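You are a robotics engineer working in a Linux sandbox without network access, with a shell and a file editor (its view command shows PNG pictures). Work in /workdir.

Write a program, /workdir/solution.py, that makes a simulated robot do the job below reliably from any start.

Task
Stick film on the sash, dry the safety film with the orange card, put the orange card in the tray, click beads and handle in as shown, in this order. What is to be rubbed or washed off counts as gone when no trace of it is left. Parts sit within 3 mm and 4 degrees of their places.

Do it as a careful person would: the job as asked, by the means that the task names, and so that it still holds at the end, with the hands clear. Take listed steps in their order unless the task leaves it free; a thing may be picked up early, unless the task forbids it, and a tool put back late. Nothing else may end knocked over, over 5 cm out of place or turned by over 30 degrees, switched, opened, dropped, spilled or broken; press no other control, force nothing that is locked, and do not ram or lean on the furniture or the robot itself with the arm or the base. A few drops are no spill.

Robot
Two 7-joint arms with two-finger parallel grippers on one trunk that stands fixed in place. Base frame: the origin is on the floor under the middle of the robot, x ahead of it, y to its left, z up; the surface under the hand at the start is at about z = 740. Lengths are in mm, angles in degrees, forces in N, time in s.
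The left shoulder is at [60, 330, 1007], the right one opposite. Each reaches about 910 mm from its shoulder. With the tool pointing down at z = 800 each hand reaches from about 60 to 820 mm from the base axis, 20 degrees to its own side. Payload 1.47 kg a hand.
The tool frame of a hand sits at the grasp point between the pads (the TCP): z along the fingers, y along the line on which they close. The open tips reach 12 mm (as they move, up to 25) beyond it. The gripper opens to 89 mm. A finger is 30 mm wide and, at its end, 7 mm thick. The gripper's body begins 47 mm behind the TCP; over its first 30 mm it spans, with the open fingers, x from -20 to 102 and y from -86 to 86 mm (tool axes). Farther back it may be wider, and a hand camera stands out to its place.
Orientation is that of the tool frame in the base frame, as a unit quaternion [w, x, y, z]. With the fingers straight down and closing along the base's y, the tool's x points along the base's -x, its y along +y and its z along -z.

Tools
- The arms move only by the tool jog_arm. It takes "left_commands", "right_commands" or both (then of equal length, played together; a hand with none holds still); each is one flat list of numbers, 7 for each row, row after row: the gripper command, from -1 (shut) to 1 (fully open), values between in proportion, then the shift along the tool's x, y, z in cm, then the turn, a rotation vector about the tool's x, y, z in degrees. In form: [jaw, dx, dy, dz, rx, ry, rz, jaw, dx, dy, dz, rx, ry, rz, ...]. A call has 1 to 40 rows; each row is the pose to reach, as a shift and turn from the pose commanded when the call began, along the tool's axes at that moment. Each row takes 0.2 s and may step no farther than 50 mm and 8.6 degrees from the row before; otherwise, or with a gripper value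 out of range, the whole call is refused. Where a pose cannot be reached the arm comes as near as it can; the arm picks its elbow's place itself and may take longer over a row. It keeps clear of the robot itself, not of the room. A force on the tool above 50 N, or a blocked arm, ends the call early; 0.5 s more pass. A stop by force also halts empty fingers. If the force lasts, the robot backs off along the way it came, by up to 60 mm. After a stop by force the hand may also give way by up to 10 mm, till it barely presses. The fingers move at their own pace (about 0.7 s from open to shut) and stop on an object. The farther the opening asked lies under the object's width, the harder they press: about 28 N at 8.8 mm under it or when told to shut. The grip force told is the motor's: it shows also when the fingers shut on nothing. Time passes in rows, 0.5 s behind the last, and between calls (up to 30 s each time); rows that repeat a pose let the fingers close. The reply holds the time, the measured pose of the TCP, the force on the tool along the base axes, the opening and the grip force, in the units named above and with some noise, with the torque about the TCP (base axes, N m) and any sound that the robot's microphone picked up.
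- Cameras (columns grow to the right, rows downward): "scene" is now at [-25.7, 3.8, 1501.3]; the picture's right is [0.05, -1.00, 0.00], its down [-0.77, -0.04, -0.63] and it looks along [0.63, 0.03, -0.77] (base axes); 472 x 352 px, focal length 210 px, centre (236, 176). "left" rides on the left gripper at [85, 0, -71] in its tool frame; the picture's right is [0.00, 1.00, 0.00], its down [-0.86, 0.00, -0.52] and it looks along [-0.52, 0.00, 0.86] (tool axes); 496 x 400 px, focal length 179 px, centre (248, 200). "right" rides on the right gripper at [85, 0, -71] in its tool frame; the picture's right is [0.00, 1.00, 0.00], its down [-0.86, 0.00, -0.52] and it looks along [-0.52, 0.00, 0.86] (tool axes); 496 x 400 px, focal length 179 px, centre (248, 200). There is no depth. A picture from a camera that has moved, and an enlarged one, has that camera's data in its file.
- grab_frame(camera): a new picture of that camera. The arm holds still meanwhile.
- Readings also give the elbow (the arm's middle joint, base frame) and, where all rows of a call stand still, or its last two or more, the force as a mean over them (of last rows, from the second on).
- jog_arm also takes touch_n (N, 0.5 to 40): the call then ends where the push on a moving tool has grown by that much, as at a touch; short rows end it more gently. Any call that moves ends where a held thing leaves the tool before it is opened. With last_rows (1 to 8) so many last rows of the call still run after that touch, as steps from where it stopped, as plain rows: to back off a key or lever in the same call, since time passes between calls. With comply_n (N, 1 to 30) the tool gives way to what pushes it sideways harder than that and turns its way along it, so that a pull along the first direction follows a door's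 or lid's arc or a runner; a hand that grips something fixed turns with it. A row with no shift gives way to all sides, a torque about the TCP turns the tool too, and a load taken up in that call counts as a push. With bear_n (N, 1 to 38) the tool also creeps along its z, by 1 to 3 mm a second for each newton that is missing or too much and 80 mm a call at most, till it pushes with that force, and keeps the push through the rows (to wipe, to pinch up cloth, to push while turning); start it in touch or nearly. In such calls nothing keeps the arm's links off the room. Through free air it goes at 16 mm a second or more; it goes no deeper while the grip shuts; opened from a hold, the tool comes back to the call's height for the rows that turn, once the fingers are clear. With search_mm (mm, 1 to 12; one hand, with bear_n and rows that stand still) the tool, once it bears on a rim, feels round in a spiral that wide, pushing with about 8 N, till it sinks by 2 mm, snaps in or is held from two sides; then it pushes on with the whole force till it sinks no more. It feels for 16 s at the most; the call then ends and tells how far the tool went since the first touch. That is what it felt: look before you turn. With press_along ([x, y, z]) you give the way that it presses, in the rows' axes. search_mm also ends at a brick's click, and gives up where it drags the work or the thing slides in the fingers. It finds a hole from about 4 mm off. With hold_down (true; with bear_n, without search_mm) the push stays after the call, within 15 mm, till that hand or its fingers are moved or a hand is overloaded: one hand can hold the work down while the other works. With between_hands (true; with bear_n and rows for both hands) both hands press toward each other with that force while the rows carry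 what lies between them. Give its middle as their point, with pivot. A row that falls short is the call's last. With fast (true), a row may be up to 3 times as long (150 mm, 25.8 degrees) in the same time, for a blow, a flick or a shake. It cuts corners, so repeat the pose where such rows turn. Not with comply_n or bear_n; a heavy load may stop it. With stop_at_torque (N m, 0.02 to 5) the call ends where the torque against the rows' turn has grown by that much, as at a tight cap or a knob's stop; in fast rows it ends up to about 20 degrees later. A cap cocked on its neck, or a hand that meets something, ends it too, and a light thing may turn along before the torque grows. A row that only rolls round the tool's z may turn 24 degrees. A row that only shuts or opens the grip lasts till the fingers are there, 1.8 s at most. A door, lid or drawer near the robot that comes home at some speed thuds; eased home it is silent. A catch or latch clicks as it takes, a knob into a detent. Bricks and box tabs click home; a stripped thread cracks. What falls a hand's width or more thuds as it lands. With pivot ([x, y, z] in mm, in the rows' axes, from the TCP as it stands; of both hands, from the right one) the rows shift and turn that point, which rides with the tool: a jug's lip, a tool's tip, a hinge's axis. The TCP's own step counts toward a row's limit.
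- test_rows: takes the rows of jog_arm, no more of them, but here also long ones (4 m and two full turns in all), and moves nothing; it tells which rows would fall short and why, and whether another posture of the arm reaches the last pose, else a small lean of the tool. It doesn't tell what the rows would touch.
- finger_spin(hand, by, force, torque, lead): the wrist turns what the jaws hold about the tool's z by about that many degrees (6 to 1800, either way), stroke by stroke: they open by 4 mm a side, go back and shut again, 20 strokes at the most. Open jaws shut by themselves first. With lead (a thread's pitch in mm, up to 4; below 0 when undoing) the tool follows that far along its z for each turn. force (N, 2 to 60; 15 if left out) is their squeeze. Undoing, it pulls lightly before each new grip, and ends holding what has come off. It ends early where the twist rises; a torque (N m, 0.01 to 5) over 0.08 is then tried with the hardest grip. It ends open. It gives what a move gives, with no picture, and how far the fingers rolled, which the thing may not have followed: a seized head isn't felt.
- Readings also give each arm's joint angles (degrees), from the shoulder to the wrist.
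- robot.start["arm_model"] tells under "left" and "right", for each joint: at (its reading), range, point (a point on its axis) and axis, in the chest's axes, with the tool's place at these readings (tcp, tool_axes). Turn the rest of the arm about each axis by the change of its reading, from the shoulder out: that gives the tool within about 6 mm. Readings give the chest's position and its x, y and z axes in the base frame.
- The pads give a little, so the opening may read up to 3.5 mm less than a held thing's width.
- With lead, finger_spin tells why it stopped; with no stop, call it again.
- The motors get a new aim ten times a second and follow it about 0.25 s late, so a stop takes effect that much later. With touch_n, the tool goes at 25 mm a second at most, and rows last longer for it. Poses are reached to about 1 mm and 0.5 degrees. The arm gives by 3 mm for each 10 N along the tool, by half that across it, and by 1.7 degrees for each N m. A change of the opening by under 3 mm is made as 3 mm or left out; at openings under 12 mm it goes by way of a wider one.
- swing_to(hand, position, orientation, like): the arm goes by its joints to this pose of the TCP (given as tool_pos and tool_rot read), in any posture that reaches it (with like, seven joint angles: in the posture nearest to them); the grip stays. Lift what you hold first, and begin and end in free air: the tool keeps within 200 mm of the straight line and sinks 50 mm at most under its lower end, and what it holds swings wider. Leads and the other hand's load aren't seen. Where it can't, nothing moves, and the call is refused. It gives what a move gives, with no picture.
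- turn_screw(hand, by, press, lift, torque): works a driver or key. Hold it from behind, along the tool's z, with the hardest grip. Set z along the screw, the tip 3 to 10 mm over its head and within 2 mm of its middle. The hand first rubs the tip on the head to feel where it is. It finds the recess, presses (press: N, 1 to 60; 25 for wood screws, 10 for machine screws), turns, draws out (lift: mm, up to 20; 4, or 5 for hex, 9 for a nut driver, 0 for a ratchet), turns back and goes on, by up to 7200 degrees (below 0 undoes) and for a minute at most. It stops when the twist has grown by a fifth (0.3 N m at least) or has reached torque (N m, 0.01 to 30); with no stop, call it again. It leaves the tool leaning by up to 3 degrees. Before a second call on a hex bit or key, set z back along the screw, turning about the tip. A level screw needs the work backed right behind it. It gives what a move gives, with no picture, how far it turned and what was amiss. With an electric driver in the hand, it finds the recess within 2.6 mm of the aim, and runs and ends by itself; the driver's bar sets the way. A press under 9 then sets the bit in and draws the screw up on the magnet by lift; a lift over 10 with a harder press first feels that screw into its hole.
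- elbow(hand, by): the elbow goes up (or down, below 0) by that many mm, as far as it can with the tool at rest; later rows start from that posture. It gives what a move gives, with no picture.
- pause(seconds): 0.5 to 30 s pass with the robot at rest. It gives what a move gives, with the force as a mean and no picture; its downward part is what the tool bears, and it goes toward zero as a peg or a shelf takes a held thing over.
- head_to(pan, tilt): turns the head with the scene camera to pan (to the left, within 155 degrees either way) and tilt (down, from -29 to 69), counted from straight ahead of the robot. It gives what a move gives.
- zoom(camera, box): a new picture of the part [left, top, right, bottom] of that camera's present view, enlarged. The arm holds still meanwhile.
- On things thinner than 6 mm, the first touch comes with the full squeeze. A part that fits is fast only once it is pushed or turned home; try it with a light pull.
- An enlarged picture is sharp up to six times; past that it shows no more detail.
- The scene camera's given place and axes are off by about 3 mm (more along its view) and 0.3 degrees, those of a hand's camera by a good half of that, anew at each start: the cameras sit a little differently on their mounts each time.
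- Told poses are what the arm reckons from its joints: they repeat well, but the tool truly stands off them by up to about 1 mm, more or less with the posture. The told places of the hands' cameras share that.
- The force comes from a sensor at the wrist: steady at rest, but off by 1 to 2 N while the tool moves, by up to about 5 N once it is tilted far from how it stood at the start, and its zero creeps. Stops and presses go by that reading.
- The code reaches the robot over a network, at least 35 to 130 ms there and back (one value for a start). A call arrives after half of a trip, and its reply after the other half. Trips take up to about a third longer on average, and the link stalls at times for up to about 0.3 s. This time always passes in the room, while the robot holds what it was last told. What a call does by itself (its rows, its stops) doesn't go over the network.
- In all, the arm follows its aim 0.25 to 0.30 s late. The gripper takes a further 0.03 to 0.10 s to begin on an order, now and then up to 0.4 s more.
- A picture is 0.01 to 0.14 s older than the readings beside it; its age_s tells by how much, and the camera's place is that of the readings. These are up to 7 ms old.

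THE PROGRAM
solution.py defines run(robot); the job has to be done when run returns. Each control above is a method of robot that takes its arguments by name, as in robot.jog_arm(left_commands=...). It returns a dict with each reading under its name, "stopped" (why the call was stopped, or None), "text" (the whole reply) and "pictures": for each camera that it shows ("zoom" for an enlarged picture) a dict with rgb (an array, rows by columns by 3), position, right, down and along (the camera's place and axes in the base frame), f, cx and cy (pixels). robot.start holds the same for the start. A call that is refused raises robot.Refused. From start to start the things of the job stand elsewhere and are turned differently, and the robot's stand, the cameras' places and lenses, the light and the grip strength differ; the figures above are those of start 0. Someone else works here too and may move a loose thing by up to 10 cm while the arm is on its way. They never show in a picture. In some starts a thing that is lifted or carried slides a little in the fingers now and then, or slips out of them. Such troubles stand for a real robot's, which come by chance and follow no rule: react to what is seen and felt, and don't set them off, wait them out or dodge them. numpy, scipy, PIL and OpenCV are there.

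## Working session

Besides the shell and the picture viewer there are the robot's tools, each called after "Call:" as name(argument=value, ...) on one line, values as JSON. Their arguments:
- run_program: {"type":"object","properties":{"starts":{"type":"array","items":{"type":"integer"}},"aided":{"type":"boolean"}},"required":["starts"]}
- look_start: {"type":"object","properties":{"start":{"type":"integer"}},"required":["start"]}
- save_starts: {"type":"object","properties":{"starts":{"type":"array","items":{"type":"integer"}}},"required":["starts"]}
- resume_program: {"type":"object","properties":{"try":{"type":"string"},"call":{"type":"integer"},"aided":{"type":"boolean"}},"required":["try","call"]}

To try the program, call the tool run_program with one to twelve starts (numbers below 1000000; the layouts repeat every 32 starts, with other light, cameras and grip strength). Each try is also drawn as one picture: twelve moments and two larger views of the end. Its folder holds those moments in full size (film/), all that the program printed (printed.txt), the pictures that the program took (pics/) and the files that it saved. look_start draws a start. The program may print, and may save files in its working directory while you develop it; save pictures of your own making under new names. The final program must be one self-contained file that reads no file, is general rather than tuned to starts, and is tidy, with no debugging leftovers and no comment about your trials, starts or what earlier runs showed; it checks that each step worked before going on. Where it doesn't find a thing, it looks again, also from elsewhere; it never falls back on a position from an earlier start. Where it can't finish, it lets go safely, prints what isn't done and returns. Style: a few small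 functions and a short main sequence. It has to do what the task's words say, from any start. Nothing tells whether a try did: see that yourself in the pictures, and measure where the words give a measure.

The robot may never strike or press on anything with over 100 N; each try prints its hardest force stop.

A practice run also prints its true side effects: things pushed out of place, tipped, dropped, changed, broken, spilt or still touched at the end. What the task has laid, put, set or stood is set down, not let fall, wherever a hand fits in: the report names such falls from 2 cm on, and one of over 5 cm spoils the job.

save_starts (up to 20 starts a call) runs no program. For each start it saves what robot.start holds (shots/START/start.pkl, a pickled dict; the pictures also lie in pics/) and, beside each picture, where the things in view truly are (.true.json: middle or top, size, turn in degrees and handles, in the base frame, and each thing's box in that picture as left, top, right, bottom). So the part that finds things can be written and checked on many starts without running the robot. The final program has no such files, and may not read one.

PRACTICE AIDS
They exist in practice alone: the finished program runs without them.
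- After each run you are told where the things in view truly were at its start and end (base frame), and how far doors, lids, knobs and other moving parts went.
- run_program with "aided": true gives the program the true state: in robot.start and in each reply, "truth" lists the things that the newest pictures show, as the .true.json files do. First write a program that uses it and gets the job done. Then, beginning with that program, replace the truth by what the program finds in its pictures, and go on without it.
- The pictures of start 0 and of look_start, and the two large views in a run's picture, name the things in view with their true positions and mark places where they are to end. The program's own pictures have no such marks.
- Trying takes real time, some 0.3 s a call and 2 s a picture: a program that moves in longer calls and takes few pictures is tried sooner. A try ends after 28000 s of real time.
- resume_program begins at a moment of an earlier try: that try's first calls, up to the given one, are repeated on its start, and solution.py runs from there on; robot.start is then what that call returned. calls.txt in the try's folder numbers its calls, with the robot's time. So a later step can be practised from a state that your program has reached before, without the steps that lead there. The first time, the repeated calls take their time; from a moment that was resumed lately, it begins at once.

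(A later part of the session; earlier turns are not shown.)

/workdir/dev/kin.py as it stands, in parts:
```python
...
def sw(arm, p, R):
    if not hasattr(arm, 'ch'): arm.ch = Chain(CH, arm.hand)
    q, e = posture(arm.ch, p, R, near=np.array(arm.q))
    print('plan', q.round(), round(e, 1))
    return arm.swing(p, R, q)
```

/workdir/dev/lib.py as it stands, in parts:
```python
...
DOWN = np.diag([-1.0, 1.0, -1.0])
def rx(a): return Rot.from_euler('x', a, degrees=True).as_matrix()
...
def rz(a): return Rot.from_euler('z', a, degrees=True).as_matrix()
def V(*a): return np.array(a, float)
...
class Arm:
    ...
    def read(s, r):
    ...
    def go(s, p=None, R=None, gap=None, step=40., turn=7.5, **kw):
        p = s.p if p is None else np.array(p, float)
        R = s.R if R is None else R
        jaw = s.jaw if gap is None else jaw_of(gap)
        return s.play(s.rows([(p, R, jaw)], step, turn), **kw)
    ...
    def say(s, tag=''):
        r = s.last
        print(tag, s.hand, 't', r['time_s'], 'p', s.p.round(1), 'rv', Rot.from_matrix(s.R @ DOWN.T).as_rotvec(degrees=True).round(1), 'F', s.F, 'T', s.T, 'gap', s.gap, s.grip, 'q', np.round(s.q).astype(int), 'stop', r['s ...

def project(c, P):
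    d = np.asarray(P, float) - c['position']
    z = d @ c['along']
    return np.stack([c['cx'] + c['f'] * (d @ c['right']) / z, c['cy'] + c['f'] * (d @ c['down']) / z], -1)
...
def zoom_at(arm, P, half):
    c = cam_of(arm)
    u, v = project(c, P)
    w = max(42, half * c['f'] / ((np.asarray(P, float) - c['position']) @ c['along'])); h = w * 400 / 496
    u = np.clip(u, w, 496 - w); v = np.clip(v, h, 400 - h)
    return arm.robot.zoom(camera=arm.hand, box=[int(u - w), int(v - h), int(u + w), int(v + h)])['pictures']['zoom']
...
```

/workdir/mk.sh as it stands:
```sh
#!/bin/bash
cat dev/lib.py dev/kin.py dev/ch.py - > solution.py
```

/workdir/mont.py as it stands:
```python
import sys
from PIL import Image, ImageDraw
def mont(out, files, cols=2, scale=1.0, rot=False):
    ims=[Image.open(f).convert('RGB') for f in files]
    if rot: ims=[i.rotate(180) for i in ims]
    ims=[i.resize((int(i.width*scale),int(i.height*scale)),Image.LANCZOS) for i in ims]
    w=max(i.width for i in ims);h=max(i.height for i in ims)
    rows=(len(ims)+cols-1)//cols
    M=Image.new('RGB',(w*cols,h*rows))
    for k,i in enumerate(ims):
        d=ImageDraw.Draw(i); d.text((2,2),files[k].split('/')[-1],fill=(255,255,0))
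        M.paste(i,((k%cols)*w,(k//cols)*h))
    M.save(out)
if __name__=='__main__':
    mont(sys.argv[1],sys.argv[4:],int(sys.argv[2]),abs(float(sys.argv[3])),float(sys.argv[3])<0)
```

View /workdir/tmp/a.png

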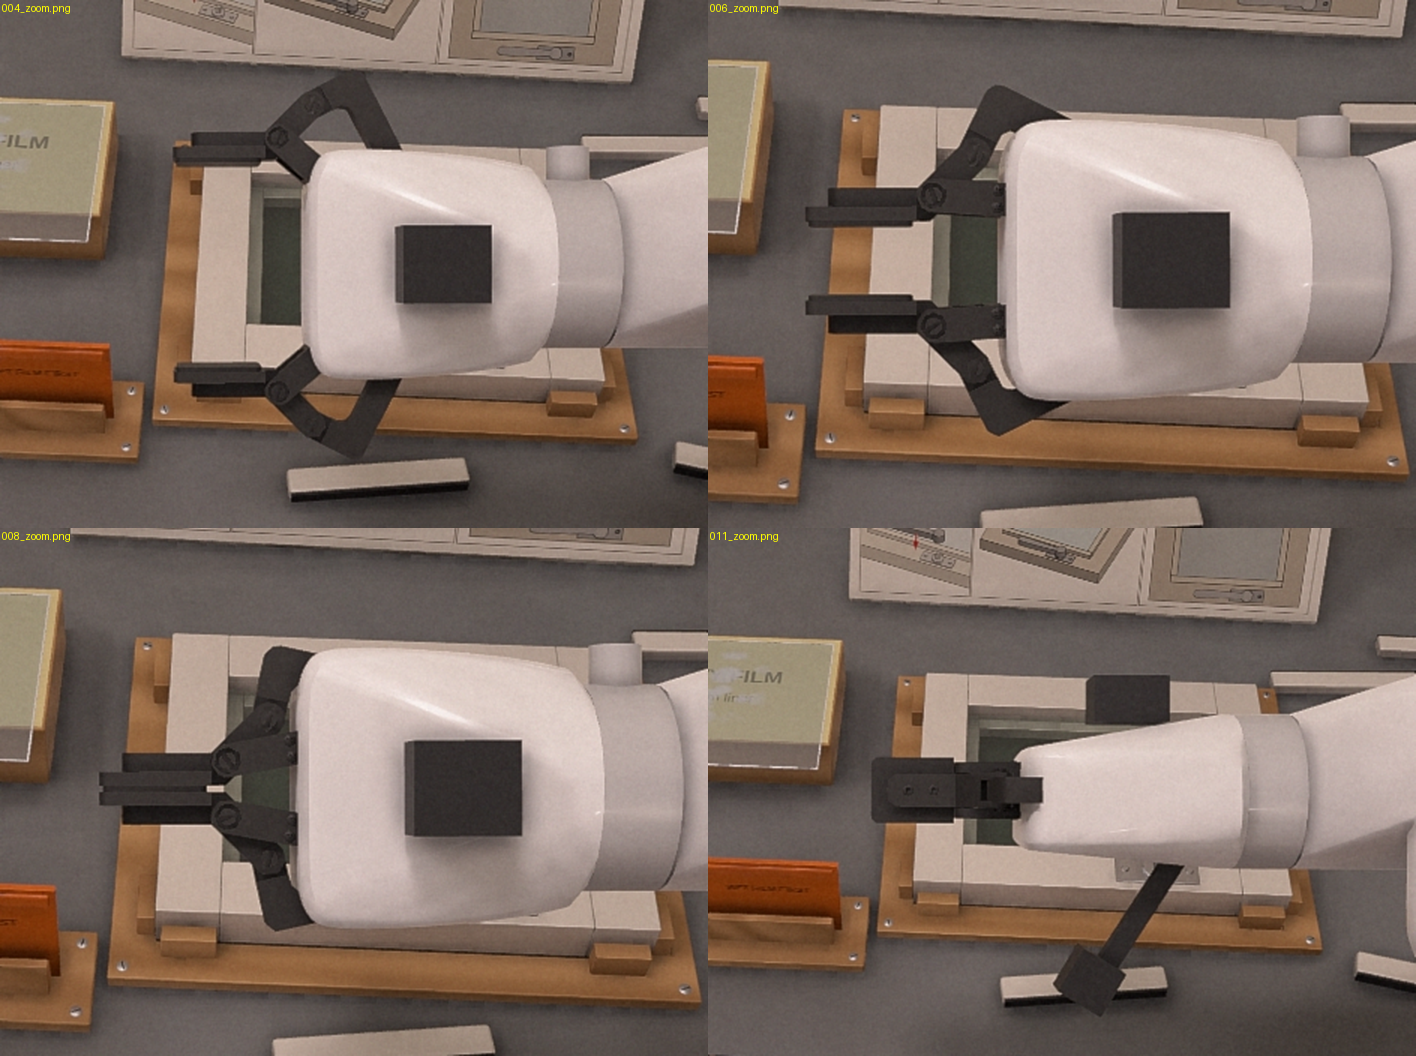

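```bash
cd /workdir; cat > viz.py <<'E'
import json,numpy as np,cv2,glob
from PIL import Image
exec(open('/workdir/dev/lib.py').read())
np.set_printoptions(precision=2,suppress=True,linewidth=160)
def load(f):
    c=json.load(open(f[:-4]+'.json')); c={k:(np.array(v) if isinstance(v,list) else v) for k,v in c.items()}
    c['rgb']=np.array(Image.open(f).convert('RGB')); return c
def ortho(c,xr,yr,z,s=2.,grid=10):
    xs=np.arange(xr[1],xr[0],-1/s); ys=np.arange(yr[1],yr[0],-1/s)
    X,Y=np.meshgrid(xs,ys,indexing='ij')
    uv=(project(c,np.stack([X,Y,0*X+z],-1))-.5).astype(np.float32)
    im=cv2.remap(c['rgb'],uv[...,0],uv[...,1],cv2.INTER_CUBIC)
    if grid:
        for x in range(int(np.ceil(xr[0]/grid)*grid),int(xr[1]),grid):
            r=int(round((xr[1]-x)*s)); im[min(r,im.shape[0]-1),::4]=(0,255,255); cv2.putText(im,str(x),(0,r-1),0,.35,(255,255,0))
        for y in range(int(np.ceil(yr[0]/grid)*grid),int(yr[1]),grid):
            r=int(round((yr[1]-y)*s)); im[::4,min(r,im.shape[1]-1)]=(0,255,255)
            if y%(2*grid)==0: cv2.putText(im,str(y),(r,10),0,.35,(255,255,0))
    return im
def save(f,ims,cols=None):
    if not isinstance(ims,list): ims=[ims]
    ims=[np.dstack([i]*3) if i.ndim==2 else i for i in ims]
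    cols=cols or len(ims); h=max(i.shape[0] for i in ims); w=max(i.shape[1] for i in ims)
    M=np.zeros((h*((len(ims)+cols-1)//cols),w*cols,3),np.uint8)
    for k,i in enumerate(ims): M[k//cols*h:k//cols*h+i.shape[0],k%cols*w:k%cols*w+i.shape[1]]=i
    Image.fromarray(M).save(f)
E
./mk.sh <<'E'
def pinchR(pitch,side=1):
    z=V(np.cos(np.radians(pitch)),0,-np.sin(np.radians(pitch))); x=V(0,side,0)
    return np.c_[x,np.cross(z,x),z]
def run(robot):
    L,Rr=Arm(robot,'left'),Arm(robot,'right')
    sw(Rr,V(450,-350,950),rz(180)@DOWN)
    sw(L,V(560,210,900),rz(180)@DOWN); L.say()
    zoom_at(L,V(644,210,790),125)
    L.go(V(400,135,900)); zoom_at(L,V(463,135,790),80)
    L.go(V(463,160,850),rz(-90)@DOWN); L.say(); zoom_at(L,V(463,135,790),80)
    R=pinchR(35)
    edge=V(576,220,790.3)
    def tcp(tip,R): return tip-R[:,2]*24
    L.go(V(500,220,920),R,gap=30); L.say()
    # right camera as side viewer
    sw(Rr,V(560,-30,850),rx(35)@rz(-90)@rz(180)@DOWN); Rr.say()
    L.go(tcp(edge+V(14,0,-8)-R[:,2]*40,R),R,gap=36); L.say()
    robot.grab_frame(camera='right')
    zoom_at(Rr,V(600,220,800),110)
    robot.grab_frame(camera='left')
    robot.zoom(camera='scene',box=[150,130,260,215])
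E
```

```text
(no output)
```

Call:
run_program(starts=[0])

```text
start 0: the program ran to its end; ended at 19 s after 14 calls; force stops 0; side effects: none; picture: runs/005_start0/film.png
truly, at the start (base frame, mm): safety film middle [644.0, 210.0, 790.0], turned -90.0 degrees; orange card middle [463.0, 135.0, 785.0], turned -90.0 degrees; tray top [512.0, 312.0, 744.0], turned -102.0 degrees; long bead middle [778.0, -457.0, 745.0], turned -91.0 degrees; short bead middle [423.0, -88.0, 745.0], turned -173.0 degrees; long bead middle [735.0, -358.0, 745.0], turned -88.0 degrees; short bead middle [438.0, -338.0, 745.0], turned 168.0 degrees; sash handle middle [617.0, -383.0, 749.0], turned 42.0 degrees; small sash middle [590.0, -100.0, 773.0], turned -90.0 degrees
truly, at the end (base frame, mm): safety film middle [644.0, 210.0, 790.0], turned -90.0 degrees; orange card middle [463.0, 135.0, 785.0], turned -90.0 degrees; tray top [512.0, 312.0, 744.0], turned -102.0 degrees; long bead middle [778.0, -457.0, 745.0], turned -91.0 degrees; short bead middle [423.0, -88.0, 745.0], turned -173.0 degrees; long bead middle [735.0, -358.0, 745.0], turned -88.0 degrees; short bead middle [438.0, -338.0, 745.0], turned 168.0 degrees; sash handle middle [617.0, -383.0, 749.0], turned 42.0 degrees; small sash middle [590.0, -100.0, 773.0], turned -90.0 degrees; drip tray middle [512.0, 312.0, 751.0], turned -102.0 degrees; sash leaflet middle [910.0, -102.0, 873.0], turned -92.0 degrees; glazing packer box middle [910.0, 390.0, 766.0], turned -81.0 degrees
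plan [  9. -14. -11. 134.  -3.  60.  -0.] 0.1
plan [ 18.  12.  -4. 113.   1.  55.  13.] 0.1
 left t 7.5 p [559.8 210.3 900.1] rv [   0.2   -0.2 -180. ] F [0.  0.2 0.5] T [-0.03 -0.01  0.  ] gap 88.8 0.0 q [ 19  12  -6 113   2  54  12] stop None {}
 left t 12.5 p [463.  159.6 849.5] rv [ -0.5   0.1 -89.8] F [0.1 0.  0.2] T [0. 0. 0.] gap 88.8 0.1 q [ 21   4   2 133   0  43 113] stop None {}
 left t 15.6 p [500.  219.7 920.2] rv [ 43.2 -43.  -82.7] F [ 0.1 -0.3  1.7] T [0.03 0.2  0.01] gap 29.5 0.0 q [-62 -34  76 165 -20 -32 140] stop None {}
plan [ 23.  24.  -1. 112.  52.  43.  74.] 0.2
 right t 17.9 p [560.2 -29.2 849.8] rv [ 27.5 -27.3  87. ] F [ 0.3 -0.5  0.9] T [-0.03  0.02  0.05] gap 88.8 0.1 q [ 21  24   2 112  51  42  74] stop None {}
 left t 19.1 p [537.7 219.5 819. ] rv [ 42.8 -43.1 -82.1] F [ 0.2 -0.3  1.4] T [0.04 0.21 0.03] gap 35.5 0.0 q [-99 -52 116 155  -9 -50 148] stop None {}
```

```bash
cd /workdir; P=runs/005_start0/pics; ls $P/*.png; python3 - <<'E'
from viz import *
F=sorted(glob.glob('runs/005_start0/pics/0*.png'))[3:]
ims=[ortho(load(F[0]),(560,730),(90,330),790,2.5)]+[cv2.resize(load(f)['rgb'],None,fx=1.2,fy=1.2) for f in F[1:]]
save('tmp/a.png',ims,3)
E
```

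```text
runs/005_start0/pics/000_left.png
runs/005_start0/pics/000_right.png
runs/005_start0/pics/000_scene.png
runs/005_start0/pics/004_zoom.png
runs/005_start0/pics/006_zoom.png
runs/005_start0/pics/008_zoom.png
runs/005_start0/pics/014_right.png
runs/005_start0/pics/015_zoom.png
runs/005_start0/pics/016_left.png
runs/005_start0/pics/017_zoom.png
```

View /workdir/tmp/a.png

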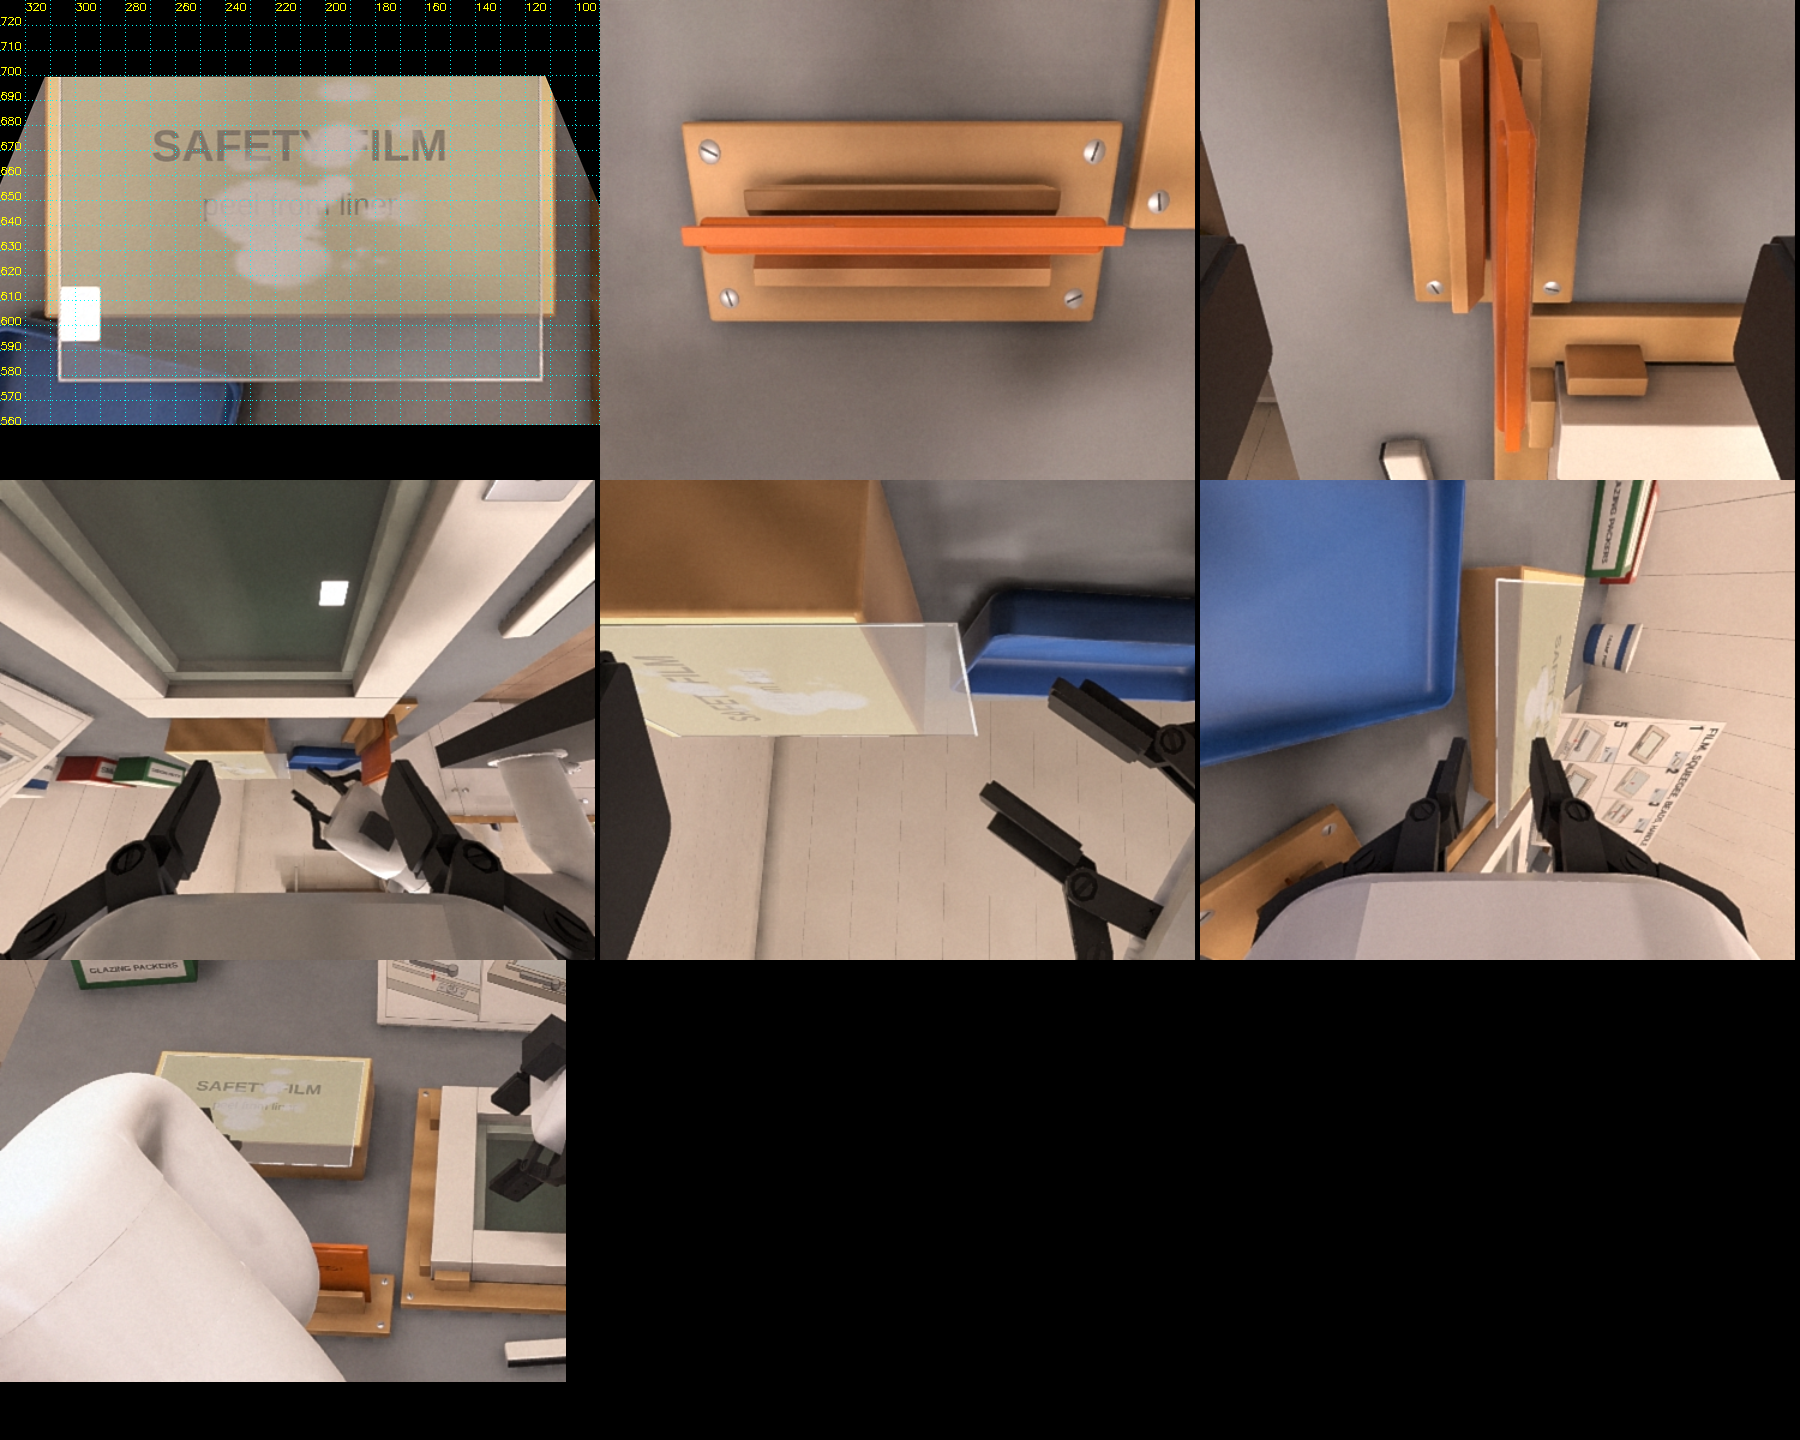

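```bash
cd /workdir; cat runs/005_start0/calls.txt | tail -8; cat >> dev/lib.py <<'E'
def pinchR(pitch,side=1):
    z=V(np.cos(np.radians(pitch)),0,-np.sin(np.radians(pitch))); x=V(0,side,0)
    return np.c_[x,np.cross(z,x),z]
def tcp(tip,R): return tip-R[:,2]*24
E
./mk.sh <<'E'
def run(robot):
    L,Rr=Arm(robot,'left'),Arm(robot,'right')
    R=pinchR(35)
    edge=V(576,220,790.3)
    def shot(): zoom_at(Rr,V(630,220,810),120)
    tip=edge+V(14,0,0)
    L.go(tcp(tip,R),R,gap=36,step=10); L.say(); shot()
    L.go(gap=12); L.say(); shot()
    L.go(gap=0); L.say(); shot()
    for dz,dx in ((10,0),(25,3),(45,10),(70,20),(100,20)):
        L.go(tcp(tip+V(dx,0,dz),R),R,step=5); L.say(); shot(); 
    robot.grab_frame(camera='right')
E
```

```text
7 12.6 s zoom
8 15.6 s jog_arm
9 17.9 s swing_to
10 19.1 s jog_arm
11 19.2 s grab_frame
12 19.3 s zoom
13 19.4 s grab_frame
14 19.4 s zoom
```

Call:
resume_program(try="005_start0", call=13)

```text
start 0: the program ran to its end; ended at 31 s after 17 calls; force stops 0; side effects: none; picture: runs/006_start0/film.png
truly, at the start (base frame, mm): safety film middle [644.0, 210.0, 790.0], turned -90.0 degrees; orange card middle [463.0, 135.0, 785.0], turned -90.0 degrees; tray top [512.0, 312.0, 744.0], turned -102.0 degrees; long bead middle [778.0, -457.0, 745.0], turned -91.0 degrees; short bead middle [423.0, -88.0, 745.0], turned -173.0 degrees; long bead middle [735.0, -358.0, 745.0], turned -88.0 degrees; short bead middle [438.0, -338.0, 745.0], turned 168.0 degrees; sash handle middle [617.0, -383.0, 749.0], turned 42.0 degrees; small sash middle [590.0, -100.0, 773.0], turned -90.0 degrees
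truly, at the end (base frame, mm): safety film middle [644.0, 210.0, 790.0], turned -90.0 degrees; orange card middle [463.0, 135.0, 785.0], turned -90.0 degrees; tray top [512.0, 312.0, 744.0], turned -102.0 degrees; long bead middle [778.0, -457.0, 745.0], turned -91.0 degrees; short bead middle [423.0, -88.0, 745.0], turned -173.0 degrees; long bead middle [735.0, -358.0, 745.0], turned -88.0 degrees; short bead middle [438.0, -338.0, 745.0], turned 168.0 degrees; sash handle middle [617.0, -383.0, 749.0], turned 42.0 degrees; small sash middle [590.0, -100.0, 773.0], turned -90.0 degrees; drip tray middle [512.0, 312.0, 751.0], turned -102.0 degrees; sash leaflet middle [910.0, -102.0, 873.0], turned -92.0 degrees; glazing packer box middle [910.0, 390.0, 766.0], turned -81.0 degrees; frame primer tub middle [1010.0, 200.0, 785.0], turned -78.0 degrees
 left t 20.8 p [570.3 219.9 804.1] rv [ 42.8 -43.  -82.2] F [ 0.2 -0.3  1.4] T [0.02 0.19 0.03] gap 35.5 0.1 q [-106  -55  119  148  -10  -50  148] stop None {}
 left t 21.9 p [570.1 220.2 804.2] rv [ 42.8 -43.  -82.2] F [ 0.  -0.1  1.6] T [0.   0.18 0.  ] gap 11.5 0.1 q [-106  -55  119  148  -10  -50  148] stop None {}
 left t 23.0 p [570.6 220.2 809.8] rv [ 43.7 -43.9 -82. ] F [-2.8 -0.2 10.7] T [ 0.13 -0.2  -0.04] gap 4.8 26.7 q [-105  -55  119  148   -9  -50  148] stop None {}
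 left t 23.9 p [572.  220.3 813.9] rv [ 42.9 -42.8 -82.3] F [ 0.1 -0.9 10.3] T [ 0.06 -0.19 -0.01] gap 3.6 26.0 q [-105  -53  118  148  -12  -48  148] stop None {}
 left t 25.4 p [576.6 220.4 822.5] rv [ 42.1 -42.1 -82.7] F [11.2  0.5 -3.7] T [-0.15  0.11 -0.18] gap 0.4 23.7 q [-105  -50  116  148  -14  -46  147] stop None {}
 left t 27.3 p [580.1 220.2 834.2] rv [ 41.3 -41.4 -83. ] F [ 21.4   0.6 -31.1] T [-0.43  0.54  0.23] gap 2.4 26.0 q [-105  -46  115  148  -17  -43  146] stop None {}
 left t 28.8 p [579.7 218.7 870.8] rv [ 43.7 -43.5 -82.2] F [ 0.4 -0.3  1.9] T [0.03 0.24 0.02] gap 0.0 23.0 q [-99 -43 108 149 -18 -41 145] stop stopped in row 5 (left hand): the held thing left the tool; the commanded pose is now the measured one {'stopped in row 5 (left hand)': 'the held thing left the tool; the commanded pose is now the measured one'}
 left t 30.9 p [589.9 219.8 903.8] rv [ 43.1 -42.7 -82.5] F [0.1 0.  1.6] T [ 0.01  0.19 -0.02] gap 0.0 22.8 q [-95 -35 102 148 -22 -34 142] stop None {}
```

```bash
cd /workdir; P=runs/006_start0/pics; python3 mont.py tmp/a.png 3 -1 $P/*zoom.png
```

```text
(no output)
```

View /workdir/tmp/a.png

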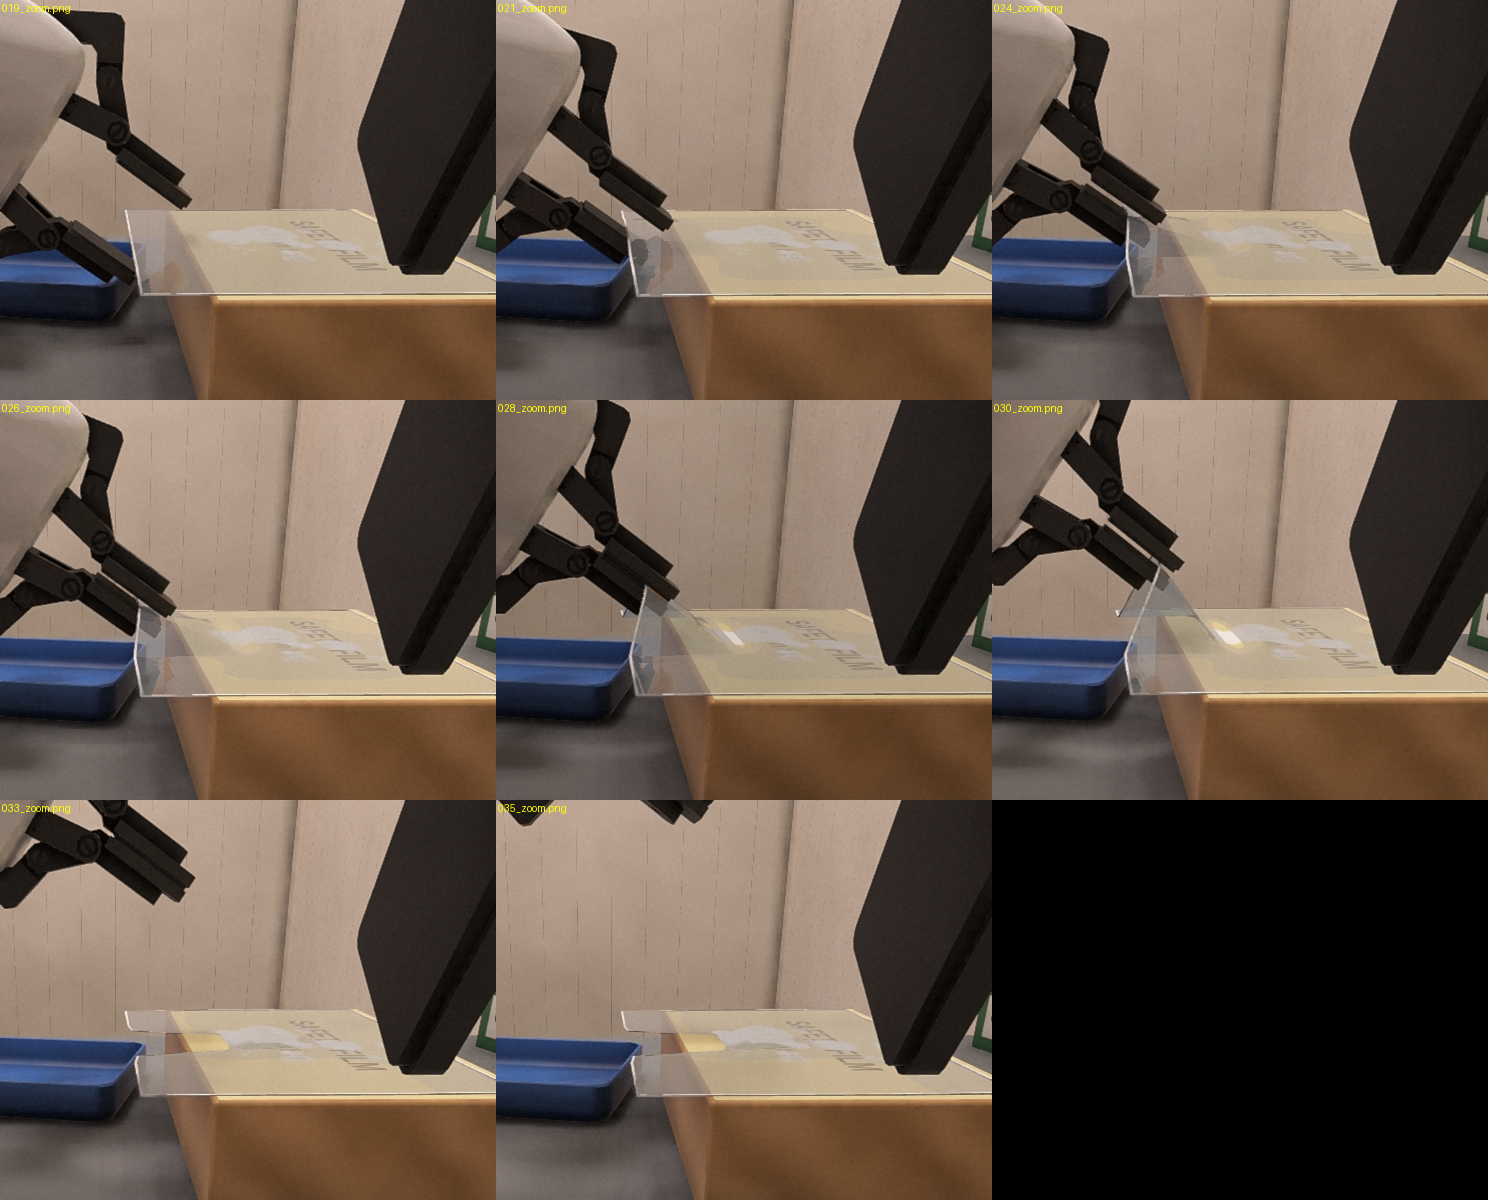

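```bash
cd /workdir; python3 - <<'E'
from viz import *
F=sorted(glob.glob('runs/006_start0/pics/*zoom.png'))
ims=[cv2.resize(load(f)['rgb'][::-1,::-1][110:320,70:330],None,fx=2.6,fy=2.6,interpolation=cv2.INTER_CUBIC) for f in F[1:7]]
save('tmp/a.png',ims,3)
E
ls runs/006_start0/film
```

```text
00_0s.png
01_8s.png
02_8s.png
03_13s.png
04_13s.png
05_18s.png
06_18s.png
07_23s.png
08_23s.png
09_29s.png
10_29s.png
11_31s.png
```

View /workdir/tmp/a.png

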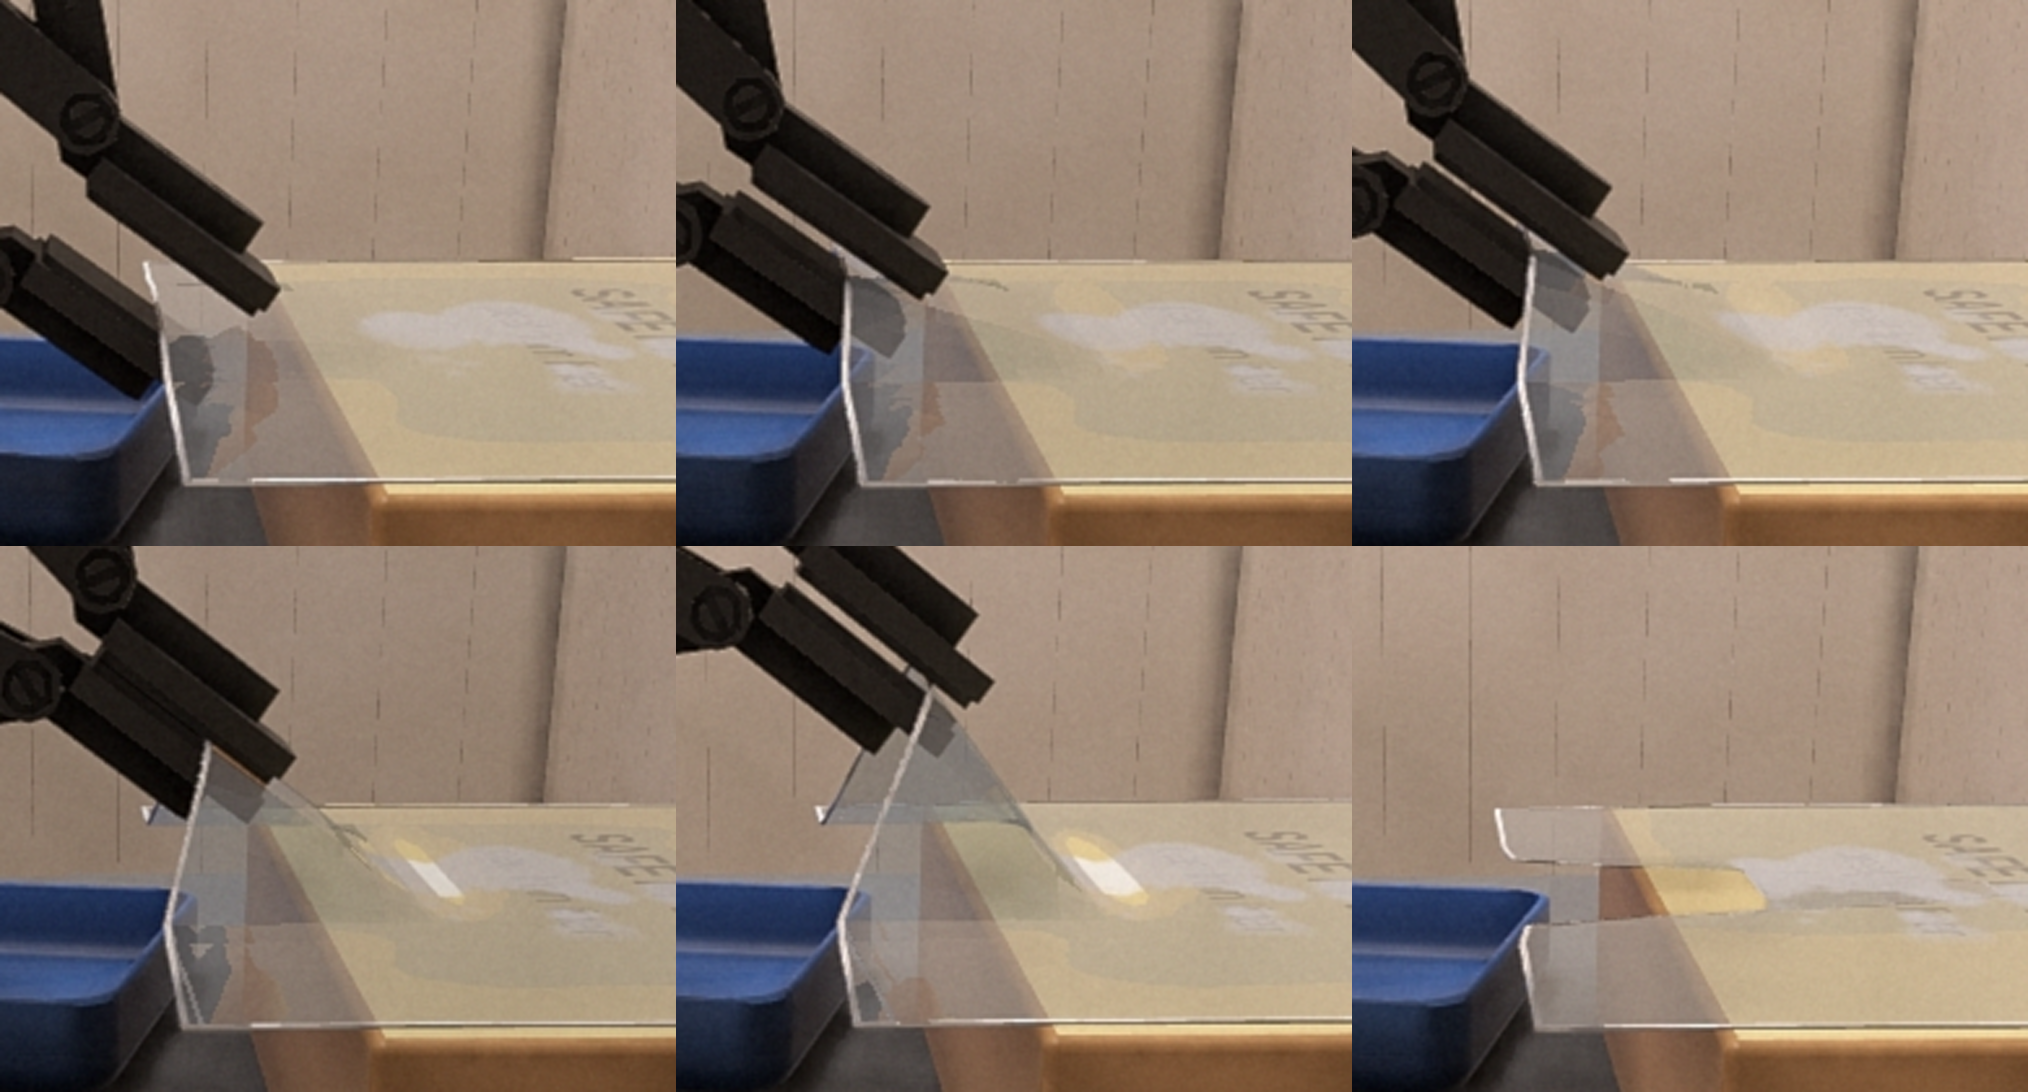

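```bash
cd /workdir; cat runs/006_start0/calls.txt | tail -4; ./mk.sh <<'E'
def run(robot):
    L,Rr=Arm(robot,'left'),Arm(robot,'right')
    L.go(V(500,220,900),gap=89); zoom_at(L,V(620,210,790),110)
    L.go(V(520,220,830)); zoom_at(L,V(600,210,780),90)
    L.go(V(520,220,930))
    sw(L,V(590,210,900),rz(180)@DOWN); L.say()
    zoom_at(L,V(644,210,790),125)
E
```

```text
27 28.9 s zoom
28 30.9 s jog_arm
29 31.0 s zoom
30 31.1 s grab_frame
```

Call:
resume_program(try="006_start0", call=30)

```text
start 0: the program ran to its end; ended at 38 s after 7 calls; force stops 0; side effects: none; picture: runs/007_start0/film.png
truly, at the start (base frame, mm): safety film middle [644.0, 210.0, 790.0], turned -90.0 degrees; orange card middle [463.0, 135.0, 785.0], turned -90.0 degrees; tray top [512.0, 312.0, 744.0], turned -102.0 degrees; long bead middle [778.0, -457.0, 745.0], turned -91.0 degrees; short bead middle [423.0, -88.0, 745.0], turned -173.0 degrees; long bead middle [735.0, -358.0, 745.0], turned -88.0 degrees; short bead middle [438.0, -338.0, 745.0], turned 168.0 degrees; sash handle middle [617.0, -383.0, 749.0], turned 42.0 degrees; small sash middle [590.0, -100.0, 773.0], turned -90.0 degrees
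truly, at the end (base frame, mm): safety film middle [644.0, 210.0, 790.0], turned -90.0 degrees; orange card middle [463.0, 135.0, 785.0], turned -90.0 degrees; tray top [512.0, 312.0, 744.0], turned -102.0 degrees; long bead middle [778.0, -457.0, 745.0], turned -91.0 degrees; short bead middle [423.0, -88.0, 745.0], turned -173.0 degrees; long bead middle [735.0, -358.0, 745.0], turned -88.0 degrees; short bead middle [438.0, -338.0, 745.0], turned 168.0 degrees; sash handle middle [617.0, -383.0, 749.0], turned 42.0 degrees; small sash middle [590.0, -100.0, 773.0], turned -90.0 degrees; drip tray middle [512.0, 312.0, 751.0], turned -102.0 degrees; sash leaflet middle [910.0, -102.0, 873.0], turned -92.0 degrees; glazing packer box middle [910.0, 390.0, 766.0], turned -81.0 degrees; frame primer tub middle [1010.0, 200.0, 785.0], turned -78.0 degrees
plan [ 17.  18.  -5. 106.   2.  57.  12.] 0.0
 left t 38.0 p [590.1 209.9 899.7] rv [   0.4    0.2 -179.8] F [0.  0.2 0.5] T [-0.02  0.    0.01] gap 88.8 0.1 q [ 17  18  -5 106   2  56  12] stop None {}
```

```bash
cd /workdir; python3 - <<'E'
from viz import *
F=sorted(glob.glob('runs/007_start0/pics/*zoom.png'))
ims=[cv2.resize(load(f)['rgb'],None,fx=1.3,fy=1.3,interpolation=cv2.INTER_CUBIC) for f in F[:2]]+[ortho(load(F[2]),(560,730),(90,330),790,2.7)]
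save('tmp/a.png',ims,3)
E
```

```text
(no output)
```

View /workdir/tmp/a.png

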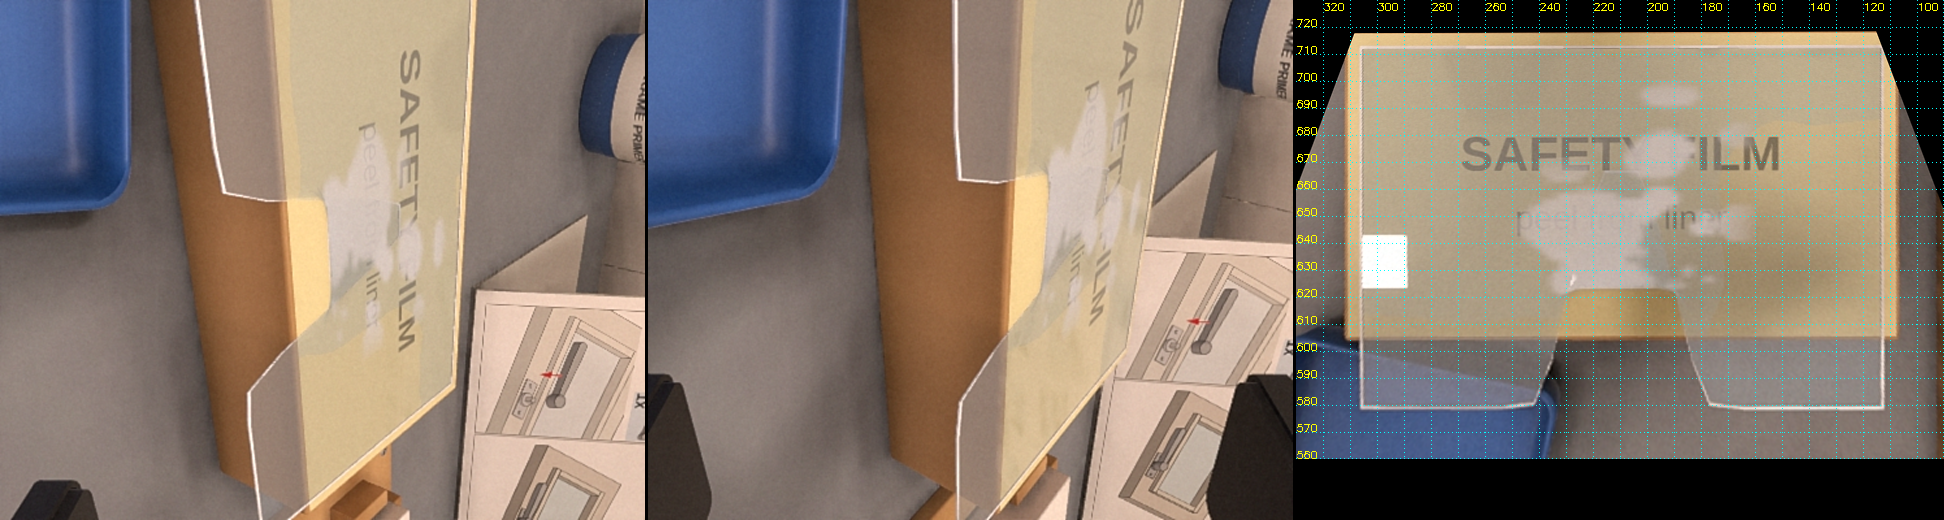

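```bash
cd /workdir; ./mk.sh <<'E'
def run(robot):
    L,Rr=Arm(robot,'left'),Arm(robot,'right')
    R=pinchR(35)
    edge=V(576,215,790.3); H=V(621.3,215,790.3)
    def shot(): zoom_at(Rr,V(630,220,810),120)
    L.go(tcp(edge+V(14,0,2),R),R,gap=36,step=10); L.say()
    def at(a,r): 
        R=pinchR(a); return tcp(H-R[:,2]*r,R),R
    L.go(*at(35,29),gap=14,step=5); L.say(); shot()
    L.go(*at(35,29),gap=0); L.say(); shot()
    for a in (45,55,65,75):
        L.go(*at(a,29),turn=3); L.say(a)
    shot()
    for r in (31,33,35,37,39,42,45,50,60):
        L.go(*at(75,r)); L.say(r)
        if r in (35,42,60): shot()
E
```

```text
(no output)
```

Call:
resume_program(try="005_start0", call=13)

```text
start 0: the program ran to its end; ended at 38 s after 22 calls; force stops 0; side effects: none; picture: runs/008_start0/film.png
truly, at the start (base frame, mm): safety film middle [644.0, 210.0, 790.0], turned -90.0 degrees; orange card middle [463.0, 135.0, 785.0], turned -90.0 degrees; tray top [512.0, 312.0, 744.0], turned -102.0 degrees; long bead middle [778.0, -457.0, 745.0], turned -91.0 degrees; short bead middle [423.0, -88.0, 745.0], turned -173.0 degrees; long bead middle [735.0, -358.0, 745.0], turned -88.0 degrees; short bead middle [438.0, -338.0, 745.0], turned 168.0 degrees; sash handle middle [617.0, -383.0, 749.0], turned 42.0 degrees; small sash middle [590.0, -100.0, 773.0], turned -90.0 degrees
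truly, at the end (base frame, mm): safety film middle [644.0, 210.0, 790.0], turned -90.0 degrees; orange card middle [463.0, 135.0, 785.0], turned -90.0 degrees; tray top [512.0, 312.0, 744.0], turned -102.0 degrees; long bead middle [778.0, -457.0, 745.0], turned -91.0 degrees; short bead middle [423.0, -88.0, 745.0], turned -173.0 degrees; long bead middle [735.0, -358.0, 745.0], turned -88.0 degrees; short bead middle [438.0, -338.0, 745.0], turned 168.0 degrees; sash handle middle [617.0, -383.0, 749.0], turned 42.0 degrees; small sash middle [590.0, -100.0, 773.0], turned -90.0 degrees; drip tray middle [512.0, 312.0, 751.0], turned -102.0 degrees; sash leaflet middle [910.0, -102.0, 873.0], turned -92.0 degrees; glazing packer box middle [910.0, 390.0, 766.0], turned -81.0 degrees; frame primer tub middle [1010.0, 200.0, 785.0], turned -78.0 degrees
4 214.5 821.6] rv [ 42.7 -42.9 -82.3] F [-1.1  0.7  2. ] T [-0.22  0.2  -0.48] gap 0.4 23.5 q [-104  -51  117  147  -12  -46  147] stop None {}
45 left t 25.4 p [582.9 214.4 828.4] rv [ 35.2 -35.6 -84.9] F [-2.3  1.   4.1] T [-0.01  0.11  0.03] gap 0.4 23.9 q [-109  -37  117  144  -28  -31  146] stop None {}
55 left t 26.8 p [590.5 214.4 835. ] rv [ 27.3 -27.5 -87. ] F [-4.2 -1.   5.7] T [-0.38  0.14 -0.15] gap 0.4 23.6 q [-133  -19  139  136  -44   -8  147] stop None {}
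65 left t 28.2 p [599.2 214.7 839.1] rv [ 19.9 -19.5 -88.5] F [-4.3 -1.5  5.4] T [-0.01  0.16  0.04] gap 0.4 23.6 q [-166  -15  177  131  -23   10  123] stop None {}
75 left t 29.6 p [608.  215.1 841.2] rv [ 11.6 -12.  -89.4] F [-3.5 -1.3  3.9] T [-0.01  0.07  0.03] gap 0.4 23.7 q [-164  -18  177  121   -4   26  106] stop None {}
31 left t 30.5 p [607.8 215.2 841. ] rv [ 12.  -11.6 -89.3] F [-0.4 -2.3  0.6] T [-0.03  0.   -0.13] gap 0.4 23.8 q [-160  -18  172  121   -3   26  106] stop None {}
33 left t 31.4 p [607.5 215.8 842.3] rv [ 11.7 -11.5 -89.4] F [ 3.4 -2.3 -4.1] T [ 0.01 -0.11 -0.05] gap 0.4 23.1 q [-160  -18  172  121   -2   27  105] stop None {}
35 left t 32.3 p [605.8 216.6 845.2] rv [ 12.2 -11.7 -89.3] F [ 7.5 -2.1 -9. ] T [ 0.18 -0.23 -0.01] gap 0.4 23.6 q [-156  -18  168  122   -1   26  104] stop None {}
37 left t 33.2 p [605.2 217.  848.9] rv [ 11.2 -11.7 -89.5] F [ 3.7  0.7 -5.8] T [-0.1  -0.18  0.  ] gap 0.4 24.0 q [-157  -17  169  121    1   27  102] stop None {}
39 left t 34.0 p [604.3 216.3 851.4] rv [ 11.9 -11.5 -89.4] F [ 2.7  2.8 -5.9] T [ 0.15 -0.02 -0.09] gap 0.4 24.0 q [-153  -17  165  121    1   28  102] stop None {}
42 left t 34.8 p [604.  215.5 853.7] rv [ 11.9 -11.4 -89.3] F [ 2.2  3.5 -5.9] T [ 0.23  0.01 -0.07] gap 0.4 23.2 q [-152  -17  165  121    1   28  103] stop None {}
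45 left t 35.7 p [603.4 214.8 856.3] rv [ 11.6 -11.9 -89.4] F [ 2.1  2.8 -5.9] T [ 0.11  0.04 -0.01] gap 0.4 23.4 q [-150  -16  162  122    4   28  101] stop None {}
50 left t 36.8 p [602.8 210.  868.5] rv [ 11.6 -12.8 -89.6] F [0.1 0.  0.7] T [ 0.01  0.04 -0.01] gap 0.0 22.5 q [-149  -15  162  122    4   29  101] stop stopped in row 1 (left hand): the held thing left the tool; the commanded pose is now the measured one {'stopped in row 1 (left hand)': 'the held thing left the tool; the commanded pose is now the measured one'}
60 left t 37.6 p [599.3 214.7 871.2] rv [ 11.5 -11.9 -89.2] F [ 0.  -0.1  0.5] T [0.03 0.01 0.  ] gap 0.0 22.6 q [-149  -14  161  122    3   30  101] stop None {}
```

```bash
cd /workdir; P=runs/008_start0/pics; python3 mont.py tmp/a.png 3 -1 $P/*zoom.png
```

```text
(no output)
```

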